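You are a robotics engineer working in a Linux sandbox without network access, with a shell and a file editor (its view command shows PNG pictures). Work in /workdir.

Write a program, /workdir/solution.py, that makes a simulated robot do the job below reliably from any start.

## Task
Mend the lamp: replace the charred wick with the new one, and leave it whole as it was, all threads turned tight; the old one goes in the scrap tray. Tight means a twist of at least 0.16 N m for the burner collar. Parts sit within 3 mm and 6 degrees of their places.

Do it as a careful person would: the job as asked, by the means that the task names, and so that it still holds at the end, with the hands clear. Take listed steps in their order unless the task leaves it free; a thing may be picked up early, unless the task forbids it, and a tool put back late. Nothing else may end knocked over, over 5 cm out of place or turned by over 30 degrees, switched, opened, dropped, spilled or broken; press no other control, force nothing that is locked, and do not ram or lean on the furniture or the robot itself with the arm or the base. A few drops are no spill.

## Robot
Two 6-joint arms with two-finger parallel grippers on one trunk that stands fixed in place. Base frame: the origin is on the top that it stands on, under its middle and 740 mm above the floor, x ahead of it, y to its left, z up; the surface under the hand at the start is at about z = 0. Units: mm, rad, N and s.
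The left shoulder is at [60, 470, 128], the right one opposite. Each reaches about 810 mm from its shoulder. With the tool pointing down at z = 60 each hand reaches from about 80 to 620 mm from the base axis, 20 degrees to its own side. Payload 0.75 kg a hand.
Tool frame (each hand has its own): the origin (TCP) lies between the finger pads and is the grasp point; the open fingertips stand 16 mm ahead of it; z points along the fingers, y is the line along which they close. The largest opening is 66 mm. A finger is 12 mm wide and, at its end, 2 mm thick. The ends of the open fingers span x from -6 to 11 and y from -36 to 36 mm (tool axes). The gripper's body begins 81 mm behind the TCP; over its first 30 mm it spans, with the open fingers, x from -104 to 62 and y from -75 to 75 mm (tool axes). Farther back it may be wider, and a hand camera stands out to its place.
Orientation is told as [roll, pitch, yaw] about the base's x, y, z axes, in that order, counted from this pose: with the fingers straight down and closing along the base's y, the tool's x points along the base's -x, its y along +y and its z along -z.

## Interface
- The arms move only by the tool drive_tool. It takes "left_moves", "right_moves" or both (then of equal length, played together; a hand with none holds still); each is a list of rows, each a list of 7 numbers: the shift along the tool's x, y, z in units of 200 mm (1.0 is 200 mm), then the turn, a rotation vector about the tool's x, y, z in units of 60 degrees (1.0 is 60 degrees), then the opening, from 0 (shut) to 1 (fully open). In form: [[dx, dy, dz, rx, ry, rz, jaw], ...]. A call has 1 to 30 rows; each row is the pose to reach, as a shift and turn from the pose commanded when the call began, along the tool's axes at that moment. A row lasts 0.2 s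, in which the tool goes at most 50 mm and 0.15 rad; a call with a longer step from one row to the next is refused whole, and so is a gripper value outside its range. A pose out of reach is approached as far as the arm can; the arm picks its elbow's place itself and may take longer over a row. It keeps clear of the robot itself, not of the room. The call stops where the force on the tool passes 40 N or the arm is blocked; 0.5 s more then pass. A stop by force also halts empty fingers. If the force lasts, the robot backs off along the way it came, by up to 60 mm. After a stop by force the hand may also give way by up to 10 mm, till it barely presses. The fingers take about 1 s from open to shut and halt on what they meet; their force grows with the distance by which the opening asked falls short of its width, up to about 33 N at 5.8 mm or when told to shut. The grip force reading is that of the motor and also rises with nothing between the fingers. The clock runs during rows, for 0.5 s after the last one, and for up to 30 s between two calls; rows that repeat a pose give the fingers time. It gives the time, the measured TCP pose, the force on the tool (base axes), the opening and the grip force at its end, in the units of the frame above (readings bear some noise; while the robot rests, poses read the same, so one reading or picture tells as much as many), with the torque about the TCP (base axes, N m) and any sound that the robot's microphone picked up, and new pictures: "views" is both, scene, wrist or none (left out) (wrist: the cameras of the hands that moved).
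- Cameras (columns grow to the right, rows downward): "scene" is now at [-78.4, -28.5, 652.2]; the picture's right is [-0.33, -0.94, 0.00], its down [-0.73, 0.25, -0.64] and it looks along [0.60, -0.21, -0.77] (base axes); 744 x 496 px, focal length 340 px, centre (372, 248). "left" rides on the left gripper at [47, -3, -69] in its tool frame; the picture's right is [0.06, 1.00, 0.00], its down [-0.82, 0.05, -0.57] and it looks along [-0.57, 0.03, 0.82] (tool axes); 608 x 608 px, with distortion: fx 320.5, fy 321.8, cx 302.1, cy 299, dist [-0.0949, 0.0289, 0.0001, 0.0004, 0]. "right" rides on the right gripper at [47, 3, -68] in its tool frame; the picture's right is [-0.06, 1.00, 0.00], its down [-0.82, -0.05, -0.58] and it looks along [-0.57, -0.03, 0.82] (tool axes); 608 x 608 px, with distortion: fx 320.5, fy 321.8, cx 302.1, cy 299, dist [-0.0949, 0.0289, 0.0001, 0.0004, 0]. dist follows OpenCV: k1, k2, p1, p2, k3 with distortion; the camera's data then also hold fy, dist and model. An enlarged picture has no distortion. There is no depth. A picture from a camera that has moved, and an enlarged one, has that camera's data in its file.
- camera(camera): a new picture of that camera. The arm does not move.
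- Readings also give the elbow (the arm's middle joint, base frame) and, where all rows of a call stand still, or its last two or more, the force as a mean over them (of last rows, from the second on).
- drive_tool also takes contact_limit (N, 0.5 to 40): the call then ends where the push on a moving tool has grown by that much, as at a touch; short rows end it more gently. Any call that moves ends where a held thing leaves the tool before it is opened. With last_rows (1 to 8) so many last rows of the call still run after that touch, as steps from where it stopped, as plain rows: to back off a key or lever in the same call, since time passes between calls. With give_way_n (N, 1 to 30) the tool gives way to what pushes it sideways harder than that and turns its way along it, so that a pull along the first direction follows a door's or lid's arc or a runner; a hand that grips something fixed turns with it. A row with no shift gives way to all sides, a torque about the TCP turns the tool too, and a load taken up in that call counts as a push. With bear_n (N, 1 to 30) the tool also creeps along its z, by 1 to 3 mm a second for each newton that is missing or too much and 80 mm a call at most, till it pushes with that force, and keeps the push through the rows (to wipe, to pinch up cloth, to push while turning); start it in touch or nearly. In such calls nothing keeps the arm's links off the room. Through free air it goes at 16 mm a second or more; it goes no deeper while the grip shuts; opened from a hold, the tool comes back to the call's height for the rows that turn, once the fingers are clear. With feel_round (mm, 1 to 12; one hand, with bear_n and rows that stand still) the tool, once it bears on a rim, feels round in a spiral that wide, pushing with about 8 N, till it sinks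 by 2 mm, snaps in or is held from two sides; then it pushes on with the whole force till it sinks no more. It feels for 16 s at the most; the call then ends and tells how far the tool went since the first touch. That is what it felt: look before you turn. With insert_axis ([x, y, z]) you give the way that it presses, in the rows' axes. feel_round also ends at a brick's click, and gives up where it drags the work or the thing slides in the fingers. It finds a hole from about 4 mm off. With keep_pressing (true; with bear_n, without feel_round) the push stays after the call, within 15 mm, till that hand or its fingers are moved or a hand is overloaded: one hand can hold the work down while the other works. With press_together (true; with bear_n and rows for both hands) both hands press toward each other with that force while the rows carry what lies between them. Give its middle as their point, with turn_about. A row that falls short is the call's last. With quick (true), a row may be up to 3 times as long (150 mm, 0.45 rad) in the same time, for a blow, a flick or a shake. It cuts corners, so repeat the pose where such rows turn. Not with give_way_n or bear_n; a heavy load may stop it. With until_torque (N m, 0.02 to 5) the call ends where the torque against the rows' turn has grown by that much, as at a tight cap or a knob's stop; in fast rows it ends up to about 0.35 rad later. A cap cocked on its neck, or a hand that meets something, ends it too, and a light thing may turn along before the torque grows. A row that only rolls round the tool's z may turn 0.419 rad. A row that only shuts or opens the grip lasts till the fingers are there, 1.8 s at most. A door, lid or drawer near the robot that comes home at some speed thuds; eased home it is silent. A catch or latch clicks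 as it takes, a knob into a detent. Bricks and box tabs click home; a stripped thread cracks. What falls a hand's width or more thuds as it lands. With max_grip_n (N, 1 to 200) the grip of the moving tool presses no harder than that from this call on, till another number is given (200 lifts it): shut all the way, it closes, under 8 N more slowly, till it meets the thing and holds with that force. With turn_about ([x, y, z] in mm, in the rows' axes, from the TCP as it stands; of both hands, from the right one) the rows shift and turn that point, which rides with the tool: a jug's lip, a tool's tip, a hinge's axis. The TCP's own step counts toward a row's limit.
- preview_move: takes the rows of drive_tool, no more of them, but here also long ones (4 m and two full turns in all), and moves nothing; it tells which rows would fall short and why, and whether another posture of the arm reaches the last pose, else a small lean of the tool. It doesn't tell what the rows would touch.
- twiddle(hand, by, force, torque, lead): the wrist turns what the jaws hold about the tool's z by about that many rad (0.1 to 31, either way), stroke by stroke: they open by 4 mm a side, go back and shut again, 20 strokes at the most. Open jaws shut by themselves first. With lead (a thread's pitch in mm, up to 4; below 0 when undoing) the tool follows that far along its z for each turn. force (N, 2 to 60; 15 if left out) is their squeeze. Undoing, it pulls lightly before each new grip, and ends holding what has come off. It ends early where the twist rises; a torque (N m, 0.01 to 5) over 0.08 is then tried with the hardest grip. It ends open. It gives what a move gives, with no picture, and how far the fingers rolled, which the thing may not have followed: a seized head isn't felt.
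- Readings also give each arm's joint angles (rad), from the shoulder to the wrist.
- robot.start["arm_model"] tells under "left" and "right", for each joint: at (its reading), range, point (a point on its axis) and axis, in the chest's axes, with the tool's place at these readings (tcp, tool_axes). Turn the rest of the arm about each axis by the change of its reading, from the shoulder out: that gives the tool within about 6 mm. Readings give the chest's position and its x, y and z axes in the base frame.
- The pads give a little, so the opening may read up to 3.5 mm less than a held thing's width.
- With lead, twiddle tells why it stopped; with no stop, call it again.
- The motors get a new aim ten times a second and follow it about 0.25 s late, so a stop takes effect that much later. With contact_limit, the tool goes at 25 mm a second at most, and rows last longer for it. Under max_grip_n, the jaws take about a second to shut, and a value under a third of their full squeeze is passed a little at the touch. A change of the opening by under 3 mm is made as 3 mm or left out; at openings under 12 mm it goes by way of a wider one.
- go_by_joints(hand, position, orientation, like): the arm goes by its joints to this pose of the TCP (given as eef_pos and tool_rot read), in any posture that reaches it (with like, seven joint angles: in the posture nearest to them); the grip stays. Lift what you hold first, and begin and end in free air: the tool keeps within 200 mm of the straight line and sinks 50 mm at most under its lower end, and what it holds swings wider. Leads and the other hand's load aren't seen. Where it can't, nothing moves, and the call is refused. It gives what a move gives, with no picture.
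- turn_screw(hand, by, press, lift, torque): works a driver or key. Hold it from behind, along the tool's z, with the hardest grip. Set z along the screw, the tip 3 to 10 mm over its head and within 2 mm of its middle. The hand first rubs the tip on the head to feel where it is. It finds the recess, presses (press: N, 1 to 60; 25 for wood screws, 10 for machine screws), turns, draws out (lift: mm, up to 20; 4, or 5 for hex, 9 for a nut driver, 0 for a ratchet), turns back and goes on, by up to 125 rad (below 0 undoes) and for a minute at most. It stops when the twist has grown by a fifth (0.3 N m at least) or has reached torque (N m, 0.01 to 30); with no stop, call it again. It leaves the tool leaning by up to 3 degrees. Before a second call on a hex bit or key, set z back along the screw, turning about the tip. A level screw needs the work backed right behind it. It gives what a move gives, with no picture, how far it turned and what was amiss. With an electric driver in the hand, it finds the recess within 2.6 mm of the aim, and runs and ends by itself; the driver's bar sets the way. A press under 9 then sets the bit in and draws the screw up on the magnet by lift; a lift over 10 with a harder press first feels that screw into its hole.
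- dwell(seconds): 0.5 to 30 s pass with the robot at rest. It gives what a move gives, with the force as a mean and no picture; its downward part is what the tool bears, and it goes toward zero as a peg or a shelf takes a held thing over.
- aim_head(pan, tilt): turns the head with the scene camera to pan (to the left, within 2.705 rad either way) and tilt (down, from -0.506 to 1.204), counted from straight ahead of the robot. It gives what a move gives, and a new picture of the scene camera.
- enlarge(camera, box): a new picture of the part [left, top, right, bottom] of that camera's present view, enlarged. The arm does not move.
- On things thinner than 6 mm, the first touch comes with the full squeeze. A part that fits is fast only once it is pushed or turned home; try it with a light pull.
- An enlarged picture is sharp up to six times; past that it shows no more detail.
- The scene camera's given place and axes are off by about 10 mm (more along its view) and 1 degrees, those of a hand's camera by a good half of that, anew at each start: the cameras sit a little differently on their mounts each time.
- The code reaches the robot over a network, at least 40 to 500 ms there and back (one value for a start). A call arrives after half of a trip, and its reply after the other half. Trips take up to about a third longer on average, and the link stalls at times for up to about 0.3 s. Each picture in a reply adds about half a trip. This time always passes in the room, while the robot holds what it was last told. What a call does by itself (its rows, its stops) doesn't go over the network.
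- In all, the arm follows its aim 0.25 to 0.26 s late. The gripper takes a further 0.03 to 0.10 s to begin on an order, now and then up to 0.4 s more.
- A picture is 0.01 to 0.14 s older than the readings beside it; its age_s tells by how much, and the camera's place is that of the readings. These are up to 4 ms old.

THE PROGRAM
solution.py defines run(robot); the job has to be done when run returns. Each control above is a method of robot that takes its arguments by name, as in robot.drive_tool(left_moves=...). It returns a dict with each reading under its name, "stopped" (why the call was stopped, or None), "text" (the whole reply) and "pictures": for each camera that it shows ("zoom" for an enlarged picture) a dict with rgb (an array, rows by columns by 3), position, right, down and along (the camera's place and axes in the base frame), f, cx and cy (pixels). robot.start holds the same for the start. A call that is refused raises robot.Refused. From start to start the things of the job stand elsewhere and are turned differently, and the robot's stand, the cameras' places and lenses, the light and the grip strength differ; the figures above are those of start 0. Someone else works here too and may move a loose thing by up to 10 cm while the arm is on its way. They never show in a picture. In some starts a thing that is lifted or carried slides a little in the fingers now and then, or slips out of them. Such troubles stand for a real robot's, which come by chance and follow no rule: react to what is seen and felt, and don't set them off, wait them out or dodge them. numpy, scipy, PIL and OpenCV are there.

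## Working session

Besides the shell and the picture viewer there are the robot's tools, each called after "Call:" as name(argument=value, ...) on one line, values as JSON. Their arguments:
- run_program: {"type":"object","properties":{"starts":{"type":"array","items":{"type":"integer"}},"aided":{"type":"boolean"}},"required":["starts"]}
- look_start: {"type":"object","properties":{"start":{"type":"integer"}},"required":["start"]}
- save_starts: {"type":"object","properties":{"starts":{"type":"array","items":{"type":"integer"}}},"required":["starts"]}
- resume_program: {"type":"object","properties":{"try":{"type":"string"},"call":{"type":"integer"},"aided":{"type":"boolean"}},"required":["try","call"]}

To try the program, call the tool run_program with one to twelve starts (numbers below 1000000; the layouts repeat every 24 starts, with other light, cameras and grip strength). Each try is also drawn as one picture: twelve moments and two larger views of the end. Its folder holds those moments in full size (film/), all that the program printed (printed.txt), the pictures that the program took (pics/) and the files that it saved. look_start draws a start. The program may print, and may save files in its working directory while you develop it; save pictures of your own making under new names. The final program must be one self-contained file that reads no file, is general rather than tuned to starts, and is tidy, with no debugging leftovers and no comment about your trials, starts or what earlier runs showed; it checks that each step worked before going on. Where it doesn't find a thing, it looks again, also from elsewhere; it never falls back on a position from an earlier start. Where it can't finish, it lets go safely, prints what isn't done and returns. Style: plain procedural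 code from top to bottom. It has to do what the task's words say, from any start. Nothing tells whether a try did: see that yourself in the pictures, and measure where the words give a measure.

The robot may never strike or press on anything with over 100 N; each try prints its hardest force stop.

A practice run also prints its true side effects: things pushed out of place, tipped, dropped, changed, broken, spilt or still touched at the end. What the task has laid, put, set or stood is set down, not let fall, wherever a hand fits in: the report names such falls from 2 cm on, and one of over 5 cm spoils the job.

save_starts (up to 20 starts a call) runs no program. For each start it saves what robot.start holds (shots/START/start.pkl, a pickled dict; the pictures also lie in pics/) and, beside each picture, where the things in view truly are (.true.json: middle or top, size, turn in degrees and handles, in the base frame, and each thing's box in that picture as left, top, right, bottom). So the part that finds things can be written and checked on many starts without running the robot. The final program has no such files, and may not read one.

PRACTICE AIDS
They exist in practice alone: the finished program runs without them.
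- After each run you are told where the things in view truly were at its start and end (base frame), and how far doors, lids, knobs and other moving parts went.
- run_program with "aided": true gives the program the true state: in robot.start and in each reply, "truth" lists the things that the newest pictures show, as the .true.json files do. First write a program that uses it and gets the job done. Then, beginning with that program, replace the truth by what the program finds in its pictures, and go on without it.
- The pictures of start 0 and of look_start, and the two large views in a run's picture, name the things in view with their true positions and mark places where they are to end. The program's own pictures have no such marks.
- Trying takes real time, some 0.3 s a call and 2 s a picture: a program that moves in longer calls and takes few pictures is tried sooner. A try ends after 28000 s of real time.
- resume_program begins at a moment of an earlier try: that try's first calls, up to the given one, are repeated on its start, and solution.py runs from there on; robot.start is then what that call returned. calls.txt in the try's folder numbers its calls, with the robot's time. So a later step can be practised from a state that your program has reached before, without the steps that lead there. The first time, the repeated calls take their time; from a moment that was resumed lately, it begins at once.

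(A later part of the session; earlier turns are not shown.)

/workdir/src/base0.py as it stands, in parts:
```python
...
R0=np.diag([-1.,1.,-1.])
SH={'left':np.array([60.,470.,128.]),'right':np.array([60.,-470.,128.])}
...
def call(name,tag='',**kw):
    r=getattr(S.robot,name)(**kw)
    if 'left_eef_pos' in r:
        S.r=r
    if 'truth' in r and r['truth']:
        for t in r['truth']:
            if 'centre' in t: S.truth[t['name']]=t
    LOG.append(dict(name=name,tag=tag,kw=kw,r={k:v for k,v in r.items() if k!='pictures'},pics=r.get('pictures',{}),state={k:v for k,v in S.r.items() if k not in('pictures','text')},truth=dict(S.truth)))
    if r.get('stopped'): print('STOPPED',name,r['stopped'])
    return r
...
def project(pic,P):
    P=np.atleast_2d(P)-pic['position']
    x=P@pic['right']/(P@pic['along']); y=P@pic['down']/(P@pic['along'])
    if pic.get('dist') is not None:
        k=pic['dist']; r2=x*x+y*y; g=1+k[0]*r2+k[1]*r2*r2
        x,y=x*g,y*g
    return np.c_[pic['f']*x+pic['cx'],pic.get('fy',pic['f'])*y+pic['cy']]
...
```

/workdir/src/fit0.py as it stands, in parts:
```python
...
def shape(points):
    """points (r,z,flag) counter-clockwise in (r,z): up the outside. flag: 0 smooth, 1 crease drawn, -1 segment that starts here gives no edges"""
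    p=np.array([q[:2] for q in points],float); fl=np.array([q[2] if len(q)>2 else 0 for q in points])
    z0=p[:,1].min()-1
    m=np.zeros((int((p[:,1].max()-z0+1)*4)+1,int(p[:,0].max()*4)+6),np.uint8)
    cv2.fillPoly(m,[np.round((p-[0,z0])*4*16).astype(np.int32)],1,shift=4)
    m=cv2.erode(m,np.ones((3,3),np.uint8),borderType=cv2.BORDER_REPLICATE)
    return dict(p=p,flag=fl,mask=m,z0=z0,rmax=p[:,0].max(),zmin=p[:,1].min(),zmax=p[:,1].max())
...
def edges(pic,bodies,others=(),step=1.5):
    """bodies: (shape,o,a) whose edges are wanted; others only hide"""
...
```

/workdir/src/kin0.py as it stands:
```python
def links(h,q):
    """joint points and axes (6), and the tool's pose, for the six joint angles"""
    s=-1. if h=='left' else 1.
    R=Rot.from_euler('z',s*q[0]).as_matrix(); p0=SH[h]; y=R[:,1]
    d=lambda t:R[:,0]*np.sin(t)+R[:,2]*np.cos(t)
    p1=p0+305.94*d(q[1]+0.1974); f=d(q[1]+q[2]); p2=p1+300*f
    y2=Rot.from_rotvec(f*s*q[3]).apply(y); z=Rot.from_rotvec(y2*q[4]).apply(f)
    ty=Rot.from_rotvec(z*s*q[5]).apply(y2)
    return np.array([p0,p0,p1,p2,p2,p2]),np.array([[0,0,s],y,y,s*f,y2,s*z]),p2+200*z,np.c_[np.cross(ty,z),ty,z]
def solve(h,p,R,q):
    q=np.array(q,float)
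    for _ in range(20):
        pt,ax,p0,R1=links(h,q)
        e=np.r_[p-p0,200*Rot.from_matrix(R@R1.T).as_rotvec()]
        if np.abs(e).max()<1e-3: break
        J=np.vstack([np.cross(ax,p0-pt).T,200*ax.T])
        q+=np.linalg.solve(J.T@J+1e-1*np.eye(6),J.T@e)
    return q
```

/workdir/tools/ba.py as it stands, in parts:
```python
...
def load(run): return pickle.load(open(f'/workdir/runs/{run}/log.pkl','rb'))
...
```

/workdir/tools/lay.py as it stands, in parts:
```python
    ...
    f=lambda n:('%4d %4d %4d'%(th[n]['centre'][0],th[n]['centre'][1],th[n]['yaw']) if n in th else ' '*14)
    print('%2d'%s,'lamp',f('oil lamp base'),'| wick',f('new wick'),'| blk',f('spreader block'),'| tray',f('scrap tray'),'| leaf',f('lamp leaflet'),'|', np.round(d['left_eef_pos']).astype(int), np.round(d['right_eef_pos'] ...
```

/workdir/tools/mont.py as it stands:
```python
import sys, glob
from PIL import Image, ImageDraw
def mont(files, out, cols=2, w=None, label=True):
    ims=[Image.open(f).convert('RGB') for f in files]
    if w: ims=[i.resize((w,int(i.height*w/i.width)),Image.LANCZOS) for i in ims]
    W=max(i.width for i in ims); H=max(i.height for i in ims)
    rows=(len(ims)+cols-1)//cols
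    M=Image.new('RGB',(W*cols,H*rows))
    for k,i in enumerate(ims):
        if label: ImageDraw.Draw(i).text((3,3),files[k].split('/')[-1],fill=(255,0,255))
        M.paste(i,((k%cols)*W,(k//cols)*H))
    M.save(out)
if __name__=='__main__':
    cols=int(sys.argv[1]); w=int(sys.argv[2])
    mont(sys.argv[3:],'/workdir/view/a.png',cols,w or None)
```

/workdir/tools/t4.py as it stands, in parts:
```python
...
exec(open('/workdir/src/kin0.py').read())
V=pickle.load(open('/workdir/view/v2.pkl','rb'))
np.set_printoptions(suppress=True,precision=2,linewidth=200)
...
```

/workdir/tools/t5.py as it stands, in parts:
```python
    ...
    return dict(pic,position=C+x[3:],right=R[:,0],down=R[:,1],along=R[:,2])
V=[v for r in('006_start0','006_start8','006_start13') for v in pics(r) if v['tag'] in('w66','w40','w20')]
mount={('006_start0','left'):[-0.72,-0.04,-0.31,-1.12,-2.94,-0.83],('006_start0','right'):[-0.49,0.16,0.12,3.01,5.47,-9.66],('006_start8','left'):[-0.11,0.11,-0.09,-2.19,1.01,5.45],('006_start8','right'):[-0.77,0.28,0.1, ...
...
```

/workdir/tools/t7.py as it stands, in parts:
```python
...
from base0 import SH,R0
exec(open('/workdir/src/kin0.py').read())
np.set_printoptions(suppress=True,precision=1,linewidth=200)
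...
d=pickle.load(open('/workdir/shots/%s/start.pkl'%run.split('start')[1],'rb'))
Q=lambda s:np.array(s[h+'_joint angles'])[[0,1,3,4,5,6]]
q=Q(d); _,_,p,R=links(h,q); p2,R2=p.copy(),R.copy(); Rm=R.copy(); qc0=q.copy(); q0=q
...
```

```bash
cd /workdir/tools
cat > t8.py <<'E'
from ba import *
from base0 import SH,R0
from scipy.optimize import least_squares
src=open('/workdir/src/kin0.py').read().replace('p0=SH[h]','p0=SH[h]+[0,0,K[4]]').replace('305.94','K[0]').replace('0.1974','K[1]').replace('300*f','K[2]*f').replace('200*z','K[3]*z'); exec(src)
np.set_printoptions(suppress=True,precision=3,linewidth=200)
V=pickle.load(open('/workdir/view/v2.pkl','rb')); V=[v for v in V if v['cam']!='scene' and v['run'][:3]=='006']
Q=lambda v:np.array(v['state'][v['cam']+'_joint angles'])[[0,1,3,4,5,6]]
def f(x,what):
    global K; K=x[:5]; out=[]
    for v in V:
        h=v['cam']; _,_,p,R=links(h,Q(v)); s=1 if h=='left' else -1
        out.append(p-v['state'][h+'_eef_pos'] if what=='eef' else p+R@[x[5],-s*x[6],-68.3]-v['pic']['position'])
    return np.ravel(out)
for what in('eef','cam'):
    s=least_squares(f,[305.94,.1974,300,200,0,47,2.8],args=(what,)); print(what,s.x,s.fun.reshape(-1,3).std(0))
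L=load('006_start13')
for e in L[36:47]: print(e['state']['left_joint angles'],e['state']['left_eef_pos'],e['state']['left_tool_rot'],e['state']['right_joint angles'],e['state']['right_eef_pos'])
E
python3 t8.py
```

```text
eef [305.86    0.196 300.085 199.866   0.151  47.      2.8  ] [0.256 0.227 0.349]
cam [305.746   0.197 300.054 199.499  -0.087  47.04    2.735] [0.451 0.482 0.357]
[0.984, -0.089, 0.0, 1.768, 0.007, 1.463, -0.003] [242.2, 194.0, 199.9] [-0.007, 0.0, -0.986] [-0.019, -0.346, 0.0, 1.606, 0.012, 1.887, -0.016] [299.2, -472.3, 322.4]
[0.983, -0.091, 0.0, 1.77, 0.007, 1.463, -0.005] [242.1, 194.2, 199.8] [-0.007, 0.0, -0.986] [-0.019, -0.346, 0.0, 1.606, 0.012, 1.887, -0.016] [299.2, -472.3, 322.4]
[0.983, -0.091, 0.0, 1.77, 0.005, 1.463, -0.005] [242.1, 194.3, 199.9] [-0.005, 0.0, -0.986] [-0.019, -0.346, 0.0, 1.606, 0.012, 1.887, -0.016] [299.2, -472.3, 322.5]
[0.983, -0.091, 0.0, 1.77, 0.005, 1.464, -0.005] [242.1, 194.4, 199.9] [-0.005, 0.0, -0.986] [-0.019, -0.346, 0.0, 1.606, 0.012, 1.887, -0.016] [299.2, -472.3, 322.5]
[0.983, -0.091, 0.0, 1.768, 0.005, 1.468, -0.005] [241.8, 194.9, 200.1] [-0.005, 0.004, -0.986] [-0.019, -0.346, 0.0, 1.606, 0.012, 1.887, -0.016] [299.2, -472.3, 322.5]
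[0.983, -0.091, 0.0, 1.766, 0.005, 1.468, -0.005] [242.0, 194.5, 201.1] [-0.005, 0.002, -0.986] [-0.019, -0.346, 0.0, 1.606, 0.012, 1.887, -0.016] [299.1, -472.3, 322.5]
[0.983, -0.089, 0.0, 1.765, 0.005, 1.468, -0.005] [242.4, 194.1, 201.2] [-0.005, 0.0, -0.986] [-0.019, -0.346, 0.0, 1.606, 0.012, 1.887, -0.016] [299.1, -472.3, 322.5]
[0.983, -0.089, 0.0, 1.763, 0.005, 1.468, -0.005] [242.6, 193.9, 201.4] [-0.005, 0.0, -0.986] [-0.019, -0.346, 0.0, 1.606, 0.012, 1.887, -0.016] [299.1, -472.3, 322.5]
[0.983, -0.089, 0.0, 1.763, 0.005, 1.468, -0.005] [242.6, 193.8, 201.5] [-0.005, 0.0, -0.986] [-0.019, -0.346, 0.0, 1.606, 0.012, 1.887, -0.016] [299.1, -472.3, 322.5]
[0.983, -0.089, 0.0, 1.763, 0.005, 1.468, -0.005] [242.6, 193.8, 201.6] [-0.005, 0.0, -0.986] [-0.019, -0.346, 0.0, 1.606, 0.012, 1.887, -0.016] [299.1, -472.4, 322.5]
[0.983, -0.089, 0.0, 1.763, 0.005, 1.468, -0.005] [242.5, 193.8, 201.6] [-0.005, 0.0, -0.986] [-0.019, -0.346, 0.0, 1.606, 0.012, 1.887, -0.016] [299.1, -472.4, 322.5]
```

```bash
cd /workdir
cat > src/a_const.py <<'E'
"""Mends an oil lamp: takes it apart, changes the wick and builds it up again.

All lengths are in mm. Every part is a turned shape, so it is found by fitting its known outline
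to the edges in a picture. The hand cameras are calibrated on the fingers, and the arms on the lamp.
"""
from types import SimpleNamespace

import cv2
import numpy as np
from scipy.optimize import least_squares
from scipy.spatial.transform import Rotation

UP = np.array([0.0, 0.0, 1.0])
HANDS = ("left", "right")
SHOULDER = {"left": np.array([60.0, 470.0, 128.0]), "right": np.array([60.0, -470.0, 128.0])}
SIDE = {"left": -1.0, "right": 1.0}
UPPER_ARM, ELBOW_SKEW, FOREARM, HAND_LENGTH = 305.9, 0.1970, 300.0, 199.8
TOOL_DOWN = np.diag([-1.0, 1.0, -1.0])
FULL_OPEN = 66.0
FRICTION_LAG = np.array([4.0, 9.0, 10.0, 4.0, 7.0, 4.0]) / 1000

# Outline of one finger in the tool frame, y counted from its pad, and the samples on each edge.
FINGER = np.array([[16.08, 19.22, -24.11], [8.3, 2.33, 15.1], [8.37, 0.04, 15.68], [-1.56, -0.06, 15.61],
                   [-14.38, 3.49, -19.33], [-26.71, 6.91, -52.92], [-24.87, 7.57, -57.56], [-18.46, 7.96, -59.83]])
FINGER_SAMPLES = (24, 0, 8, 20, 24, 4, 4)
E
cat > src/a2_shapes.py <<'E'

# Profiles (radius, height, mark), from the foot up the outside. A mark of 1 is a corner that shows
# as a line; -1 begins a stretch that hides other things but gives no edge of its own.
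PROFILES = {
    "base": [(0, 0), (70, 0), (70, 4.8), (49.5, 14), (35.9, 24, -1), (36, 24.1), (59.8, 34.3), (63.7, 39.2),
             (64.75, 59.2), (61.7, 66.1), (50, 73.9), (40.2, 80.4), (24, 85.5, -1), (0, 85)],
    "tube": [(0, 85, -1), (20, 85, 1), (20, 92, 1), (17, 92, -1), (17, 86, -1), (8.5, 86), (8.5, 141, 1), (4.5, 141, 1),
             (4.5, 120, -1), (0, 120)],
    "wick": [(10, 0, -1), (15.5, 0, 1), (15.5, 4, 1), (12.5, 4, 1), (12.5, 55, 1), (10, 55, 1), (10, 0.1)],
    "collar": [(21, 0, -1), (26.66, 0, 1), (26.66, 14, 1), (15.7, 14, 1), (15.7, 46, 1), (13.5, 46, 1), (13.5, 8, -1), (21, 8)],
    "spreader": [(0, 0), (3.5, 0, 1), (3.5, 18, -1), (10.5, 18, 1), (10.5, 33), (14.5, 35), (14.5, 37, 1), (0, 37)],
    "gallery": [(17, 0, -1), (28.94, 0, 1), (28.94, 15, -1), (26, 15, -1), (26, 4, -1), (17, 4)],
    "chimney": [(22, 0), (24, 0, 1), (24, 20), (29, 45), (28, 62), (20.5, 90), (20, 150, 1), (18, 150)],
}
SEAT = {"base": 0.0, "tube": 0.0, "wick": 85.0, "collar": 85.0, "spreader": 123.0, "gallery": 99.0, "chimney": 103.0}
E
cat > src/b_geom.py <<'E'

S = SimpleNamespace()


class Trouble(Exception):
    """A step that could not be done."""


# ---------------------------------------------------------------- geometry

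def unit(v):
    return v / np.maximum(np.linalg.norm(v, axis=-1, keepdims=True), 1e-12)


def turn(rotvec):
    return cv2.Rodrigues(np.asarray(rotvec, float))[0]


def rotvec(matrix):
    return Rotation.from_matrix(matrix).as_rotvec()


def across(axis):
    """Two unit vectors at right angles to an axis."""
    u = unit(np.cross([0.0, 1.0, 0.0] if abs(axis[1]) < 0.9 else [1.0, 0.0, 0.0], axis))
    return u, np.cross(axis, u)


def at(xy, z):
    return np.array([xy[0], xy[1], z], float)


def gap(a, b):
    """Distance seen from above."""
    return float(np.hypot(a[0] - b[0], a[1] - b[1]))


def lean(axis, other=UP):
    """Angle between two directions in degrees."""
    return float(np.degrees(np.arccos(np.clip(axis @ other, -1, 1))))


def forward(hand, q):
    """TCP, tool axes and elbow for six joint angles."""
    side = SIDE[hand]
    out = np.array([np.cos(side * q[0]), np.sin(side * q[0]), 0.0])
    hinge = np.array([-out[1], out[0], 0.0])
    elbow = SHOULDER[hand] + UPPER_ARM * (out * np.sin(q[1] + ELBOW_SKEW) + UP * np.cos(q[1] + ELBOW_SKEW))
    fore = out * np.sin(q[1] + q[2]) + UP * np.cos(q[1] + q[2])
    hinge = turn(fore * side * q[3]) @ hinge
    z = turn(hinge * q[4]) @ fore
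    y = turn(z * side * q[5]) @ hinge
    return elbow + FOREARM * fore + HAND_LENGTH * z, np.column_stack([np.cross(y, z), y, z]), elbow


def inverse(hand, p, axes):
    """Six joint angles for a tool pose, elbow up."""
    side, z = SIDE[hand], axes[:, 2]
    wrist = p - HAND_LENGTH * z - SHOULDER[hand]
    bearing, span = np.arctan2(wrist[1], wrist[0]), np.linalg.norm(wrist)
    slope = np.arctan2(np.hypot(wrist[0], wrist[1]), wrist[2])
    upper = slope - np.arccos(min(1.0, (UPPER_ARM ** 2 + span ** 2 - FOREARM ** 2) / (2 * UPPER_ARM * span)))
    lower = slope + np.arccos(min(1.0, (FOREARM ** 2 + span ** 2 - UPPER_ARM ** 2) / (2 * FOREARM * span)))
    out = np.array([np.cos(bearing), np.sin(bearing), 0.0])
    hinge, fore = np.array([-out[1], out[0], 0.0]), out * np.sin(lower) + UP * np.cos(lower)
    bend = unit(np.cross(fore, z))
    bend = bend if bend @ hinge >= 0 else -bend
    return np.array([side * bearing, upper - ELBOW_SKEW, lower - upper + ELBOW_SKEW,
                     side * np.arctan2(np.cross(hinge, bend) @ fore, hinge @ bend),
                     np.arctan2(np.cross(fore, z) @ bend, fore @ z),
                     side * np.arctan2(np.cross(bend, axes[:, 1]) @ z, bend @ axes[:, 1])])


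def outward(hand, p):
    """Level direction from a shoulder to a place."""
    return unit(at(p, 0) - at(SHOULDER[hand], 0))


def posture(hand, p, pitch=0.0, spin=0.0):
    """Tool axes at a place: fingers down, then pitched away from the shoulder and spun (degrees)."""
    out = outward(hand, p)
    return (turn(UP * np.arctan2(out[1], out[0])) @ turn([0, -np.radians(pitch), 0]) @ TOOL_DOWN
            @ turn(UP * np.radians(spin)))


def project(pic, points):
    """Pixels of points in a picture."""
    d = np.asarray(points, float) - pic["position"]
    depth = np.maximum(d @ pic["along"], 1.0)
    x, y = d @ pic["right"] / depth, d @ pic["down"] / depth
    if pic.get("dist") is not None:
        k = pic["dist"]
        r2 = np.minimum(x * x + y * y, 2.5)
        g = 1 + k[0] * r2 + k[1] * r2 * r2
        x, y = (x * g + 2 * k[2] * x * y + k[3] * (r2 + 2 * x * x), y * g + k[2] * (r2 + 2 * y * y) + 2 * k[3] * x * y)
    return np.stack([pic["f"] * x + pic["cx"], pic.get("fy", pic["f"]) * y + pic["cy"]], -1)


def ray(pic, uv):
    """Directions in which pixels look."""
    uv = np.asarray(uv, float)
    x = x0 = (uv[..., 0] - pic["cx"]) / pic["f"]
    y = y0 = (uv[..., 1] - pic["cy"]) / pic.get("fy", pic["f"])
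    if pic.get("dist") is not None:
        k = pic["dist"]
        for _ in range(10):
            r2 = x * x + y * y
            g = 1 + k[0] * r2 + k[1] * r2 * r2
            x, y = ((x0 - 2 * k[2] * x * y - k[3] * (r2 + 2 * x * x)) / g,
                    (y0 - k[2] * (r2 + 2 * y * y) - 2 * k[3] * x * y) / g)
    return unit(x[..., None] * pic["right"] + y[..., None] * pic["down"] + pic["along"])


def on_level(pic, uv, z):
    """Where pixels meet the level plane at a height."""
    d = ray(pic, uv)
    return pic["position"] + d * ((z - pic["position"][2]) / np.minimum(d[..., 2:], -1e-3))


def placed(pic, position, axes):
    """The same picture with its camera at another pose."""
    return dict(pic, position=position, right=axes[:, 0], down=axes[:, 1], along=axes[:, 2])


def camera_axes(pic):
    return Rotation.from_matrix(np.column_stack([pic["right"], pic["down"], pic["along"]])).as_matrix()
E
cat > src/c_see.py <<'E'


# ---------------------------------------------------------------- fitting outlines to pictures

def make_shape(profile, clear=False):
    p = np.array([q[:2] for q in profile], float)
    low = p[:, 1].min() - 1
    solid = np.zeros((int((p[:, 1].max() - low + 1) * 4) + 1, int(p[:, 0].max() * 4) + 6), np.uint8)
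    cv2.fillPoly(solid, [np.round((p - [0, low]) * 64).astype(np.int32)], 1, shift=4)
    solid = cv2.erode(solid, np.ones((3, 3), np.uint8), borderType=cv2.BORDER_REPLICATE)
    return SimpleNamespace(p=p, mark=[q[2] if len(q) > 2 else 0 for q in profile], solid=solid, low=low, clear=clear,
                           radius=p[:, 0].max(), bottom=p[:, 1].min(), top=p[:, 1].max())


SHAPES = {name: make_shape(profile, name == "chimney") for name, profile in PROFILES.items()}


def outline(shape, o, a, eye, step):
    """Points on the silhouette and the corners of a shape at o with axis a, as seen from eye."""
    p, height = shape.p, (eye - o) @ a
    u = eye - o - height * a
    away = max(np.linalg.norm(u), 1e-6)
    u = u / away
    d = np.diff(p, axis=0)
    length = np.linalg.norm(d, axis=1)
    n = np.column_stack([d[:, 1], -d[:, 0]]) / length[:, None]
    rows = []
    for i in range(len(d)):
        if shape.mark[i] < 0:
            continue
        if n[i, 0] > 1e-6:
            cos = (n[i, 0] * p[i, 0] + n[i, 1] * (p[i, 1] - height)) / (n[i, 0] * away)
            count = max(1, int(length[i] / step))
            for sign in (1, -1) if abs(cos) < 1 else ():
                rows += [(i, (k + 0.5) / count, sign * np.arccos(cos), *n[i], 0) for k in range(count)]
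        if i > 0 and p[i, 0] > 0:
            count = max(24, int(2 * np.pi * p[i, 0] / step))
            angle = (np.arange(count) + 0.5) / count * 2 * np.pi
            before, after = (n[j, 0] * (away * np.cos(angle) - p[i, 0]) + n[j, 1] * (height - p[i, 1]) > 0
                             for j in (i - 1, i))
            convex = d[i - 1, 0] * d[i, 1] - d[i - 1, 1] * d[i, 0] > 0
            keep = ((before != after) & convex) | (before & after & (shape.mark[i] == 1))
            middle = unit(n[i - 1] + n[i])
            rows += [(i, 0, t, *middle, 1) for t in angle[keep]]
    q = np.array(rows, float).reshape(-1, 6)
    i = q[:, 0].astype(int)
    rz = p[i] + q[:, 1:2] * d[i]
    radial = np.cos(q[:, 2:3]) * u + np.sin(q[:, 2:3]) * np.cross(a, u)
    normal, round_ = q[:, 3:4] * radial + q[:, 4:5] * a, np.cross(a, radial)
    return {"P": o + rz[:, :1] * radial + rz[:, 1:] * a, "N": normal, "radial": radial, "i": i, "t": q[:, 1],
            "T": np.where(q[:, 5:6] > 0, round_, np.cross(normal, round_))}


def hidden(points, eye, shape, o, a):
    """Which points a shape hides from eye."""
    d = unit(eye - points)
    middle = o + a * (shape.bottom + shape.top) / 2
    ball = np.hypot(shape.radius, (shape.top - shape.bottom) / 2)
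    nearest = ((middle - points) * d).sum(1)
    half = np.sqrt(np.maximum(ball ** 2 - ((middle - points) ** 2).sum(1) + nearest ** 2, 0))
    first, last = np.maximum(nearest - half, 0.3), np.minimum(nearest + half, np.linalg.norm(eye - points, axis=1))
    meets = last > first
    t = first[meets, None] + (last - first)[meets, None] * np.linspace(0, 1, int(ball * 2) + 2)
    q, d = points[meets] - o, d[meets]
    z = (q @ a)[:, None] + t * (d @ a)[:, None]
    r = np.sqrt(np.maximum((q * q).sum(1)[:, None] + 2 * t * (q * d).sum(1)[:, None] + t * t - z * z, 0))
    rows, columns = shape.solid.shape
    meets[meets] = shape.solid[np.clip(((z - shape.low) * 4 + 0.5).astype(int), 0, rows - 1),
                               np.minimum((r * 4 + 0.5).astype(int), columns - 1)].any(1)
    return meets


def edge_points(pic, bodies, others=(), step=1.5):
    """The edges of bodies (name, origin, axis) that show in a picture; others and the fingers only hide."""
    eye = pic["position"]
    parts = [outline(SHAPES[name], o, a, eye, step) for name, o, a in bodies]
    for k, part in enumerate(parts):
        part["body"] = np.full(len(part["P"]), k)
    e = {key: np.concatenate([part[key] for part in parts]) for key in parts[0]}
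    uv = project(pic, e["P"])
    rows, columns = pic["rgb"].shape[:2]
    ok = (uv > 3).all(1) & (uv < [columns - 4, rows - 4]).all(1) & ((e["P"] - eye) @ pic["along"] > 15)
    if pic.get("fingers") is not None:
        ok[ok] = pic["fingers"][uv[ok, 1].astype(int), uv[ok, 0].astype(int)] == 0
    for name, o, a in [*bodies, *others]:
        if not SHAPES[name].clear:
            ok[ok] = ~hidden((e["P"] + 0.25 * e["N"])[ok], eye, SHAPES[name], o, a)
    e = {key: value[ok] for key, value in e.items()}
    e["uv"] = uv[ok]
    n = unit(project(pic, e["P"] + 0.05 * e["T"]) - e["uv"])[:, ::-1] * [1, -1]
    e["n"] = n * np.where(((project(pic, e["P"] + 0.05 * e["N"]) - e["uv"]) * n).sum(1) < 0, -1, 1)[:, None]
    return e


def strips(pic, e, reach):
    """The colours along each edge point's normal, every half pixel."""
    s = np.arange(-reach, reach + 0.25, 0.5)
    total = 0
    for k in (-1.2, 0, 1.2):
        q = (e["uv"][:, None] + k * e["n"][:, None, ::-1] * [1, -1] + s[None, :, None] * e["n"][:, None])
        q = q.astype(np.float32)
        total = total + cv2.remap(pic["smooth"], q[..., 0], q[..., 1], cv2.INTER_LINEAR, borderMode=cv2.BORDER_REPLICATE)
    return s, total / 3


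def best_steps(s, rise, spread, trust=1.0, faint=15.0):
    """For each strip, the offset of its likeliest step and a weight from 0 to 1."""
    g0, g1, g2 = rise[:, :-2], rise[:, 1:-1], rise[:, 2:]
    place = s[2:-2] + 0.25 * np.clip((g0 - g2) / np.minimum(g0 - 2 * g1 + g2, -1e-6), -2, 2)
    like = ((g1 >= g0) & (g1 > g2) & (g1 > 0)) * g1 ** 2 / (g1 ** 2 + faint ** 2)
    like = like * np.exp(-0.5 * (place / spread) ** 2) * trust
    best = np.arange(len(like)), like.argmax(1)
    return place[best], like[best] ** 2 / (like.sum(1) + 0.1)


def match(pic, e, spread, faint=15.0):
    if not len(e["uv"]):
        return np.zeros(0), np.zeros(0)
    s, c = strips(pic, e, 3 * spread + 2)
    return best_steps(s, np.linalg.norm(c[:, 2:] - c[:, :-2], axis=2), spread, faint=faint)


def gradients(pic, e):
    """Pixels that each edge point moves along its normal for a mm in x, y and z."""
    return np.stack([((project(pic, e["P"] + 0.05 * x) - e["uv"]) * e["n"]).sum(1) / 0.05 for x in np.eye(3)], 1)


def stack(names, o, a):
    """Bodies for parts that sit on one another as they do on the lamp; o is the first one's origin."""
    return [(name, o + a * (SEAT[name] - SEAT[names[0]]), a) for name in names]


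def refine(pic, names, o, a, spreads=(4, 3, 2, 1.2), others=(), slack=(30, 30, 30), tilt=6.0, faint=15.0):
    """Fits the pose of a stack of parts. slack (mm) and tilt (degrees) say how far the first guess may be off."""
    o0, a0 = o, a
    prior = np.diag(1 / np.square([*slack, np.radians(tilt), np.radians(tilt)]))
    for spread in np.repeat(spreads, 2) * max(1.0, pic["f"] / 500):
        e = edge_points(pic, stack(names, o, a), others)
        off, w = match(pic, e, spread, faint)
        g, (u, v) = gradients(pic, e), across(a)
        moment = np.cross(e["P"] - o, g)
        jac = np.column_stack([g, moment @ u, moment @ v])
        info = (jac.T * w) @ jac / spread ** 2
        back = np.cross(a, a0)
        x = np.linalg.solve(info + prior, (jac.T * w) @ off / spread ** 2 + prior @ [*(o0 - o), back @ u, back @ v])
        o, a = o + x[:3], turn(x[3] * u + x[4] * v) @ a
    return SimpleNamespace(o=o, a=a, quality=float(w.sum() / max(len(w), 20)), info=info, edges=e, weights=w)


def sweep(pic, names, o, a, reach, others=()):
    """The pose, swung about the camera by up to reach (rad), at which a stack's outline meets most edges."""
    e = edge_points(pic, stack(names, o, a), others, 2.5)
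    if len(e["uv"]) < 10:
        return o, a
    step = max(2, int(pic["f"] / 200))
    soft = cv2.GaussianBlur(pic["smooth"], (0, 0), step * 0.7)
    gx, gy = (cv2.Sobel(soft, cv2.CV_32F, *order) * step / 8 for order in ((1, 0), (0, 1)))
    xx, xy, yy = (gx * gx).sum(2), (gx * gy).sum(2), (gy * gy).sum(2)
    field = np.dstack([xx - yy, 2 * xy, xx + yy]) / (xx + yy + 100)[..., None]
    count = int(reach * pic["f"] / step) + 1
    shifts = np.arange(-count, count + 1) * step
    score = 0
    for (x, y), n in zip(np.round(e["uv"]).astype(int), e["n"]):
        near = field[np.clip(y + shifts, 0, len(xx) - 1)[:, None], np.clip(x + shifts, 0, len(xx[0]) - 1)]
        score = score + np.maximum(near @ [n[0] ** 2 - n[1] ** 2, 2 * n[0] * n[1], -0.5], 0)
    row, column = np.unravel_index(score.argmax(), score.shape)
    middle = e["uv"].mean(0)
    swing = turn(np.cross(ray(pic, middle), ray(pic, middle + [shifts[column], shifts[row]])))
    return pic["position"] + swing @ (o - pic["position"]), swing @ a


def nominal_mount(hand):
    """The hand camera's place and axes in the tool frame, as the pictures give them."""
    swing = turn(UP * 0.06 * SIDE[hand])
    return swing @ [47.15, 0, -68.3], swing @ np.array([[0, -0.81915, -0.57358], [1, 0, 0], [0, -0.57358, 0.81915]])


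def fit_mount(hand, pic, width, guess):
    """Fits the camera's true pose in the tool frame to the edges of the fingers."""
    points, along, sides = [], [], []
    for side in (1, -1):
        corners = (FINGER + [0, width / 2, 0]) * [1, side, 1]
        for i, count in enumerate(FINGER_SAMPLES):
            for k in range(count):
                points.append(corners[i] + (k + 1) / (count + 1) * (corners[i + 1] - corners[i]))
                along.append(unit(corners[i + 1] - corners[i]))
                sides.append([-side, side])
    points, (position, axes) = np.array(points), nominal_mount(hand)
    x, prior = np.array([0, 0, 0, *guess], float), np.diag(1 / np.square([0.009] * 3 + [6.0] * 3))
    for spread in (16, 12, 9, 7, 5, 4, 3, 2, 2, 1.5, 1.2, 1, 1):
        view = placed(pic, position + x[3:], turn(x[:3]) @ axes)
        uv = project(view, points)
        n = unit(project(view, points + 0.05 * np.array(along)) - uv)[:, ::-1] * sides
        ok = (uv > 4).all(1) & (uv < len(pic["rgb"]) - 5).all(1)
        e = {"P": points[ok], "uv": uv[ok], "n": n[ok]}
        s, c = strips(view, e, 3 * spread + 4)
        c = c.max(2)
        inside = np.column_stack([c[:, :1], c[:, :1], c[:, :-6]])
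        off, w = best_steps(s, c[:, 2:] - c[:, :-2], spread, 1 / (1 + (inside / 90) ** 6))
        g = gradients(view, e)
        jac = -np.column_stack([np.cross(e["P"] - view["position"], g), g])
        x = x + np.linalg.solve((jac.T * w) @ jac / spread ** 2 + prior, (jac.T * w) @ off / spread ** 2 - prior @ x)
    return float(w.mean()), position + x[3:], turn(x[:3]) @ axes


def finger_mask(pic, p, axes, width):
    """The pixels of a hand camera's picture that its own fingers cover."""
    mask = np.zeros(pic["rgb"].shape[:2], np.uint8)
    ring = np.vstack([[[20, 45, -30], [19, 28, -26]], FINGER, [[-5, 12, -62], [-5, 45, -55]]])
    ring = np.vstack([np.linspace(a, b, 8, endpoint=False) for a, b in zip(ring, np.roll(ring, -1, 0))])
    for side in (1, -1):
        uv = project(pic, p + ((ring + [0, width / 2, 0]) * [1, side, 1]) @ axes.T)
        cv2.fillPoly(mask, [np.round(np.clip(uv, -2e4, 2e4)).astype(np.int32)], 1)
    return cv2.dilate(mask, np.ones((7, 7), np.uint8))


def prepared(pic):
    return dict(pic, smooth=cv2.GaussianBlur(pic["rgb"].astype(np.float32), (0, 0), 0.7))
E
cat > src/d_arm.py <<'E'


# ---------------------------------------------------------------- the arms

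def command(name, **arguments):
    """Calls the robot and keeps the newest readings."""
    reply = getattr(S.robot, name)(**arguments)
    if "left_eef_pos" in reply:
        S.readings = reply
    return reply


def read_joints(hand):
    return np.array(S.readings[hand + "_joint angles"], float)[[0, 1, 3, 4, 5, 6]]


def width(hand):
    return float(S.readings[hand + "_grip_width"])


def true_pose(hand, q, errors=None):
    """Where the tool is for joint readings: errors holds six joint offsets, two sags and a shift in x and y."""
    errors = S.arm[hand].errors if errors is None else errors
    p, axes, _ = forward(hand, q + joint_errors(q, errors))
    return p + at(errors[8:], 0), axes


def joint_errors(q, errors):
    fore = np.sin(q[1] + q[2])
    return errors[:6] + [0, errors[6] * (np.sin(q[1] + ELBOW_SKEW) + 0.6 * fore - 1), errors[7] * (fore - 1), 0, 0, 0]


def joints_for(hand, p, axes):
    """The joint readings at which the tool truly has a pose."""
    errors = S.arm[hand].errors
    q = inverse(hand, p - at(errors[8:], 0), axes)
    return q - joint_errors(q, errors)


def tool(hand):
    return true_pose(hand, read_joints(hand))


def set_up_arm(hand):
    q = read_joints(hand)
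    S.arm[hand] = SimpleNamespace(errors=np.zeros(10), mount=nominal_mount(hand), sights=[], aim=q, jaw=1.0, held=None,
                                  lag={1: FRICTION_LAG.copy(), -1: -FRICTION_LAG})


def send(hand, aims, jaws=None, **options):
    """Drives through joint aims, a row each; returns why it was stopped, if it was."""
    arm = S.arm[hand]
    for first in range(0, len(aims), 30):
        p0, axes0, _ = forward(hand, arm.aim)
        rows = []
        for k, q in enumerate(aims[first:first + 30], first):
            p, axes, _ = forward(hand, q)
            rows.append([*(axes0.T @ (p - p0) / 200).tolist(), *(rotvec(axes0.T @ axes) / np.radians(60)).tolist(),
                         float(arm.jaw if jaws is None else jaws[k])])
        reply = command("drive_tool", **{hand + "_moves": rows}, views="none", **options)
        if reply["stopped"]:
            arm.aim = read_joints(hand) + (arm.lag[1] + arm.lag[-1]) / 2
            return reply["stopped"]
        arm.aim = q
    return None


def follow(hand, path, learn=True, **options):
    """Drives through joint readings, each joint's aim set ahead by its friction."""
    arm = S.arm[hand]
    start = q = read_joints(hand)
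    aims, way, travel = [], np.zeros(6), np.zeros(6)
    ahead = np.clip(arm.aim - q, arm.lag[-1], arm.lag[1])
    for target in path:
        moving = np.abs(target - q) > 0.0011
        now = np.where(moving, np.sign(target - q), way)
        travel = np.where(now == way, travel, 0) + moving * np.abs(target - q)
        way, q = now, np.where(moving, target, q)
        ahead = np.where(way > 0, arm.lag[1], np.where(way < 0, arm.lag[-1], ahead))
        aims.append(q + ahead)
    stopped = send(hand, aims, **options)
    if learn and not stopped:
        end = read_joints(hand)
        for j in np.flatnonzero(way):
            sign = int(way[j])
            change = np.clip(arm.aim[j] - end[j] - arm.lag[sign][j], -0.02, 0.02)
            if travel[j] > 0.02:
                arm.lag[-sign][j] += 0.4 * change
            arm.lag[sign][j] += change if abs(end[j] - start[j]) < 0.001 else 0.7 * change
            if sign * (arm.lag[sign][j] - arm.lag[-sign][j]) < FRICTION_LAG[j] * 0.5:
                arm.lag[-sign][j] = arm.lag[sign][j] - sign * FRICTION_LAG[j] * 0.5
    return stopped


def line(hand, start, end, speed):
    """Joint readings along a straight move between two poses, eased at both ends; speed is in mm a row."""
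    (p0, axes0), (p1, axes1) = start, end
    swing = rotvec(posture(hand, p1).T @ axes1 @ (posture(hand, p0).T @ axes0).T)
    size = max(np.linalg.norm(p1 - p0), 300 * np.linalg.norm(swing), 300 * np.linalg.norm(rotvec(axes1 @ axes0.T)))
    count = int(np.ceil(size / speed * 1.3)) + 1
    pace = np.minimum(1, np.minimum(np.arange(count) + 1, count - np.arange(count)) / 3)
    path = []
    for share in np.cumsum(pace) / pace.sum():
        p = p0 + share * (p1 - p0)
        path.append(joints_for(hand, p, posture(hand, p) @ turn(share * swing) @ posture(hand, p0).T @ axes0))
    return path


def move(hand, poses, speed=28.0, within=None, **options):
    """Moves through poses (TCP, axes) in free air and, with within (mm), settles that near to the last."""
    path, start = [], tool(hand)
    for pose in poses:
        path += line(hand, start, pose, speed)
        start = pose
    stopped = follow(hand, path, **options)
    for _ in range(4 if within else 0):
        p, axes = tool(hand)
        if stopped or (np.linalg.norm(p - start[0]) < within and 150 * np.linalg.norm(rotvec(axes @ start[1].T)) < within):
            break
        stopped = follow(hand, path[-1:])
    if stopped:
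        raise Trouble(f"the {hand} arm was stopped: {stopped}")


def set_jaws(hand, opening, force=None):
    arm = S.arm[hand]
    arm.jaw = float(np.clip(opening / FULL_OPEN, 0, 1))
    send(hand, [arm.aim], **({} if force is None else {"max_grip_n": force}))


def in_world(hand, pic):
    """A hand camera's picture with the camera's true pose, the tool's pose and the fingers' mask."""
    position, axes = nominal_mount(hand)
    read_axes = camera_axes(pic) @ axes.T
    q = inverse(hand, pic["position"] - read_axes @ position, read_axes)
    p, tool_axes = true_pose(hand, q)
    position, axes = S.arm[hand].mount
    pic = placed(prepared(pic), p + tool_axes @ position, tool_axes @ axes)
    return dict(pic, q=q, tool=(p, tool_axes), fingers=finger_mask(pic, p, tool_axes, width(hand)))


def look(hand):
    return in_world(hand, command("camera", camera=hand)["pictures"][hand])


def calibrate_mount(hand):
    """Finds how the camera sits on the hand from a picture of the open fingers."""
    pic = prepared(command("camera", camera=hand)["pictures"][hand])
    guesses = [(0, 0, 0), (9, 0, 0), (-9, 0, 0), (0, 0, 9), (0, 0, -9), (0, 7, 0), (0, -7, 0)]
    quality, position, axes = max((fit_mount(hand, pic, width(hand), g) for g in guesses), key=lambda fit: fit[0])
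    S.arm[hand].mount = position, axes
    return quality


def add_sight(hand, pic, fit, lamp):
    """Learns the arm's errors anew from all its sights of the lamp."""
    arm, (p, axes) = S.arm[hand], pic["tool"]
    arm.sights.append((pic["q"], axes.T @ (fit.o + 70 * fit.a - p), axes.T @ fit.a, at(lamp, 70)))
    usual = np.array([0, 0, 0, 0, 0, 0, 0.002, 0.008, 0, 0])
    spread = np.array([0.025, 0.015, 0.015, 0.06, 0.035, 0.05, 0.003, 0.006, 8, 8])

    def misfit(x):
        errors, rows = usual + x * spread, [x]
        for q, middle, axis, place in arm.sights:
            p, axes = true_pose(hand, q, errors)
            rows += [(p + axes @ middle - place) / 0.5, (axes @ axis)[:2] / 0.004]
        return np.concatenate(rows)

    best = least_squares(misfit, (arm.errors - usual) / spread)
    arm.errors = usual + best.x * spread
    return float(np.abs(best.fun[10:]).max())
E
cat > src/dev.py <<'E'


import pickle
LOG=[]; TRUTH={}; TAG=['']
_command=command
def note_truth(r):
    for t in r.get('truth') or []:
        if 'centre' in t: TRUTH[t['name']]=t
def command(name,**kw):
    r=_command(name,**kw); note_truth(r)
    LOG.append(dict(name=name,tag=TAG[0],kw=kw,r={k:v for k,v in r.items() if k!='pictures'},pics=r.get('pictures',{}),state={k:v for k,v in S.readings.items() if k not in('pictures','text')},truth=dict(TRUTH),
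        arm={h:dict(errors=a.errors.copy(),mount=a.mount,aim=a.aim.copy()) for h,a in S.arm.items()}))
    if r.get('stopped'): say('STOPPED',name,r['stopped'])
    return r
OUT=[]
def say(*a):
    np.set_printoptions(suppress=True,precision=2,linewidth=200)
    OUT.append('[%d %.0fs] '%(len(LOG),S.readings['t'])+' '.join(('%.2f'%x if isinstance(x,float) else str(x)) for x in a))
def save():
    pickle.dump(LOG,open('log.pkl','wb')); open('say.txt','w').write('\n'.join(OUT)+'\n')
def T(n): return np.array(TRUTH[n]['centre'],float)
def tr(n): t=TRUTH[n]; return (t['centre'],t['yaw'],t['tilt'])
def show(h,tag=''):
    r=S.readings; p,R=tool(h)
    say(tag,p,'F',r[h+'_wrist_force'],'T',r[h+'_torque'],'w',r[h+'_grip_width'],r[h+'_finger_force'])
def szoom(P,half=70):
    u=project(S.robot.start['pictures']['scene'],P)
    return command('enlarge',camera='scene',box=[int(u[0]-half*1.5),int(u[1]-half),int(u[0]+half*1.5),int(u[1]+half)])
E
cat > src/e3.py <<'E'
def P(h,xy,z,pitch=0,spin=0): return at(xy,z),posture(h,xy,pitch,spin)
def shots(h,tag,where=None):
    TAG[0]=tag; pic=look(h)
    szoom(tool(h)[0]-[0,0,30] if where is None else where,50); TAG[0]=''
    return pic
def run(robot):
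    try: job(robot)
    except Exception:
        import traceback; say(traceback.format_exc())
    save()
def job(robot):
    S.robot=robot; S.readings=robot.start; S.arm={}; note_truth(robot.start)
    for h in HANDS: set_up_arm(h)
    L=T('oil lamp base'); h='left'; u=outward(h,L); v=np.cross(UP,u)
    say('mount',calibrate_mount(h),S.arm[h].mount[0])
    move('right',[P('right',(300,-470),325)])
    move(h,[P(h,L-u*170,308)])
    for d,s,z,pt,sp in ((170,0,280,0,0),(130,-110,170,0,-40),(130,110,170,0,40),(165,0,130,0,0),(130,0,280,25,0)):
        if sp==40: move(h,[P(h,L-u*175,170)])
        move(h,[P(h,L-u*d+v*s,z,pt,sp)]); TAG[0]='cal'; pic=look(h); TAG[0]=''
        names=['base','collar','gallery']
        f=refine(pic,names,*sweep(pic,names,at(L,0),UP,0.14))
        say('cal',f.o+70*f.a-at(L,70),np.degrees(f.a[:2]),f.quality,add_sight(h,pic,f,L),np.degrees(S.arm[h].errors[:8]),S.arm[h].errors[8:])
    B=T('spreader block')
    CH=np.array([60,200.]); GA=np.array([215,270.]); CO=np.array([300,350.])
    pitch=20
    def G(xy,z,pitch):
        R=posture(h,xy,pitch); return at(xy,z)-R@[1,0,8],R
    move(h,[G(L,290,pitch)],within=1); shots(h,'over chimney')
    move(h,[G(L,230,pitch)],speed=10,within=.7); show(h,'at chimney'); set_jaws(h,0,12); show(h,'gripped'); shots(h,'grip chimney'); say(tr('glass chimney'))
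    move(h,[G(L,300,pitch)],speed=6,within=.7); shots(h,'lift chimney'); show(h,'lifted'); say(tr('glass chimney'),tr('chimney gallery'))
    move(h,[G(CH,300,pitch),G(CH,140,pitch)],within=.7); shots(h,'low chimney'); show(h); say(tr('glass chimney'))
    move(h,[G(CH,126,pitch)],speed=3); show(h,'down'); set_jaws(h,66); move(h,[G(CH,200,pitch)],speed=10); shots(h,'parked chimney',at(CH,75)); say(tr('glass chimney'))
    move(h,[P(h,CH,230),P(h,L-u*100,230)]); shots(h,'no chimney',at(L,120))
    move(h,[P(h,L,200)],within=.7); shots(h,'over gallery',at(L,120))
    move(h,[P(h,L,135)],speed=10,within=.5); shots(h,'near gallery',at(L,120))
    move(h,[P(h,L,118)],speed=5,within=.5); show(h); set_jaws(h,0,12); show(h,'gripped'); shots(h,'grip gallery'); say(tr('chimney gallery'))
    move(h,[P(h,L,190)],speed=5,within=.7); shots(h,'lift gallery'); show(h); say(tr('chimney gallery'),tr('flame spreader'))
    move(h,[P(h,GA,190),P(h,GA,30)],within=.7); shots(h,'low gallery'); say(tr('chimney gallery'))
    move(h,[P(h,GA,18)],speed=3); show(h,'down'); set_jaws(h,66); move(h,[P(h,GA,60)],speed=10); shots(h,'parked gallery',at(GA,10)); say(tr('chimney gallery'))
    move(h,[P(h,GA,200),P(h,L,200)],within=.7); set_jaws(h,45); shots(h,'over spreader',at(L,120))
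    move(h,[P(h,L,160)],speed=5,within=.5); set_jaws(h,0,12); show(h,'gripped'); shots(h,'grip spreader'); say(tr('flame spreader'))
    move(h,[P(h,L,195)],speed=4,within=.5); shots(h,'lift spreader'); say(tr('flame spreader'))
    move(h,[P(h,B,195),P(h,B,72)],within=.5); shots(h,'low spreader'); say(tr('flame spreader'))
    for z in (64,58,52,46,42):
        move(h,[P(h,B,z)],speed=3,learn=False); show(h,'z%d'%z)
    set_jaws(h,45); move(h,[P(h,B,90)],speed=10); shots(h,'parked spreader',at(B,30)); say(tr('flame spreader'))
    move(h,[P(h,B,200),P(h,L-u*90,200)]); set_jaws(h,66); shots(h,'bare collar',at(L,120))
    move(h,[P(h,L,170)],within=.5); shots(h,'over collar',at(L,120))
E
cat > tools/mk.sh <<'E'
#!/bin/bash
cd /workdir/src; cat a_const.py a2_shapes.py b_geom.py c_see.py d_arm.py "$@" > ../solution.py; python3 -m py_compile ../solution.py
E
chmod +x tools/mk.sh; tools/mk.sh dev.py e3.py; python3 - <<'E'
exec(open('/workdir/solution.py').read())
import pickle
d=pickle.load(open('/workdir/shots/0/start.pkl','rb')); S.readings=d
for h in HANDS:
    q=read_joints(h); p,R,e=forward(h,q); print(p,d[h+'_eef_pos'],e,inverse(h,p,R)-q)
    print(fit_mount(h,prepared(d['pictures'][h]),66,(0,0,0)))
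E
```

```text
[274.19484227  89.57148889 307.42889016] [274.5, 90.1, 307.8] [141.24018375 325.71042786 385.20684656] [ 0.00000000e+00  8.32667268e-16 -7.77156117e-16  5.57655371e-17
  0.00000000e+00  0.00000000e+00]
(0.7849047699341701, array([ 45.02705112,  -6.56726735, -70.21466827]), array([[ 0.06050728, -0.81661505, -0.57400302],
       [ 0.9981566 ,  0.04678196,  0.03866343],
       [-0.00472015, -0.57528432,  0.81794035]]))
[ 265.72120199 -111.98238323  307.23878785] [265.5, -112.1, 307.9] [ 127.51349612 -353.11652577  402.5086361 ] [ 0.00000000e+00 -4.99600361e-16  9.99200722e-16 -3.46944695e-18
 -6.66133815e-16  0.00000000e+00]
(0.7421482495706403, array([ 49.8050182 ,   8.12675016, -77.16138372]), array([[-0.06461854, -0.81885575, -0.57035115],
       [ 0.99786704, -0.05832734, -0.02931366],
       [-0.0092634 , -0.57102882,  0.82087819]]))
```

Call:
run_program(starts=[1], aided=true)

```text
start 1: the program ran to its end; ended at 188 s after 138 calls; force stops 0; side effects: none; picture: runs/007_start1/film.png
truly, at the start (base frame, mm): oil lamp base middle [238.0, 98.0, 71.0], turned -91.0 degrees; new wick middle [168.0, -67.0, 28.0], turned -29.0 degrees; flame spreader middle [238.0, 98.0, 142.0], turned -91.0 degrees; chimney gallery middle [238.0, 98.0, 111.0], turned -91.0 degrees; glass chimney middle [238.0, 98.0, 178.0], turned -91.0 degrees; burner collar middle [238.0, 98.0, 108.0], turned -91.0 degrees; charred wick middle [238.0, 98.0, 113.0], turned -91.0 degrees; scrap tray top [349.0, -234.0, 4.0], turned -94.0 degrees; spreader block middle [350.0, 220.0, 12.0], turned -90.0 degrees; scrap tray middle [349.0, -234.0, 15.0], turned -94.0 degrees; lamp leaflet middle [578.0, 92.0, 133.0], turned -81.0 degrees
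truly, at the end (base frame, mm): oil lamp base middle [238.0, 98.0, 71.0], turned -91.0 degrees; new wick middle [168.0, -67.0, 28.0], turned -29.0 degrees; flame spreader middle [350.0, 220.0, 25.0], turned -68.0 degrees; chimney gallery middle [216.0, 271.0, 12.0], turned -79.0 degrees; glass chimney middle [59.0, 201.0, 75.0], turned -117.0 degrees; burner collar middle [238.0, 98.0, 108.0], turned -91.0 degrees; charred wick middle [238.0, 98.0, 113.0], turned -91.0 degrees; scrap tray top [349.0, -234.0, 4.0], turned -94.0 degrees; spreader block middle [350.0, 220.0, 12.0], turned -90.0 degrees; lamp leaflet middle [578.0, 92.0, 133.0], turned -81.0 degrees; scrap tray middle [349.0, -234.0, 15.0], turned -94.0 degrees
```

```bash
cd /workdir; D=$(ls -d runs/* | tail -1); cat $D/say.txt; python3 tools/mont.py 6 320 $(ls $D/pics/*left.png | tail -18)
```

```text
[1 0s] mount 0.74 [ 49.23  -4.75 -78.84]
[5 11s] cal [-6.46 -6.13  2.58] [0.19 0.74] 0.46 0.04 [-0.28  0.14  0.1  -0.51  0.41  0.47  0.11  0.46] [ 1.43 -0.15]
[7 15s] cal [ 1.27 -2.14  0.63] [ 0.17 -0.03] 0.50 0.98 [-0.06  0.11  0.21 -0.46  0.31  1.47  0.15  0.45] [ 0.46 -0.32]
[10 21s] cal [ 0.78 -0.74  0.15] [ 0.43 -0.11] 0.50 1.25 [-0.06 -0.09  0.46 -0.52  0.12  1.29  0.15  0.45] [ 0.42 -0.24]
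[12 25s] cal [ 0.27 -0.52  0.73] [0.1  0.18] 0.50 1.22 [-0.05 -0.11  0.5  -0.54  0.1   1.31  0.11  0.32] [ 0.36 -0.25]
[14 28s] cal [-0.2   0.45  0.1 ] [0.04 0.13] 0.48 1.18 [-0.05 -0.13  0.52 -0.54  0.08  1.31  0.1   0.31] [ 0.4  -0.35]
[22 39s] at chimney [237.21  99.31 237.94] F [3.4, -7.8, 3.4] T [0.23, 0.02, -0.02] w 66.00 0.00
[23 41s] gripped [237.5  101.04 236.98] F [2.5, -5.4, 1.9] T [0.17, 0.24, 0.0] w 40.60 9.80
[25 41s] ([239.0, 98.0, 178.0], -91.0, 0)
[32 50s] lifted [236.9   99.46 305.72] F [-1.5, 7.0, -5.8] T [-0.21, 0.01, -0.03] w 40.60 9.70
[32 50s] ([238.0, 96.0, 248.0], -91.0, 0) ([238.0, 98.0, 111.0], -91.0, 0)
[39 60s]  [ 59.85 202.01 147.7 ] F [0.1, 5.0, -4.6] T [-0.27, -0.12, -0.02] w 40.60 9.90
[39 60s] ([61.0, 200.0, 89.0], -116.0, 1)
[40 63s] down [ 58.78 201.76 134.43] F [-1.0, 2.8, 6.4] T [0.32, -0.11, -0.05] w 40.60 10.50
[44 68s] ([59.0, 201.0, 75.0], -117.0, 0)
[66 94s]  [238.48  97.68 117.52] F [-4.3, 7.1, -2.2] T [-0.25, -0.05, 0.07] w 65.60 0.00
[67 96s] gripped [238.64  97.34 118.09] F [-2.1, 4.7, 0.6] T [0.08, 0.03, -0.02] w 57.40 10.00
[69 96s] ([239.0, 98.0, 111.0], -91.0, 0)
[76 105s]  [238.16  96.46 191.29] F [1.6, -4.1, -3.4] T [0.01, 0.11, 0.05] w 57.40 9.70
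[76 105s] ([240.0, 97.0, 184.0], -91.0, 1) ([238.0, 98.0, 142.0], -91.0, 0)
[83 114s] ([216.0, 272.0, 25.0], -79.0, 1)
[84 118s] down [215.6  269.32  19.42] F [2.0, -1.0, 6.8] T [0.12, 0.27, 0.02] w 57.40 9.80
[88 122s] ([216.0, 271.0, 12.0], -79.0, 0)
[102 143s] gripped [238.52  97.02 160.33] F [-1.7, 2.0, 1.3] T [0.15, 0.07, -0.02] w 25.90 10.10
[104 143s] ([239.0, 98.0, 142.0], -92.0, 2)
[111 152s] ([237.0, 98.0, 175.0], -92.0, 2)
[118 160s] ([350.0, 220.0, 53.0], -68.0, 2)
[119 163s] z64 [349.77 220.47  62.26] F [-2.4, 2.2, 2.2] T [0.03, 0.04, -0.01] w 25.90 9.80
[120 164s] z58 [350.64 219.72  58.04] F [1.3, -0.8, 4.1] T [0.18, 0.18, 0.01] w 25.90 9.60
[121 166s] z52 [350.24 220.06  51.77] F [0.7, -0.1, 3.9] T [0.13, 0.2, 0.01] w 25.90 10.10
[122 168s] z46 [350.55 219.8   47.43] F [1.0, -0.4, 3.6] T [0.19, 0.22, -0.01] w 25.90 9.80
[123 169s] z42 [349.34 219.82  42.87] F [1.7, -1.0, 7.0] T [0.21, 0.22, 0.02] w 25.90 9.40
[127 173s] ([350.0, 220.0, 25.0], -68.0, 0)
```

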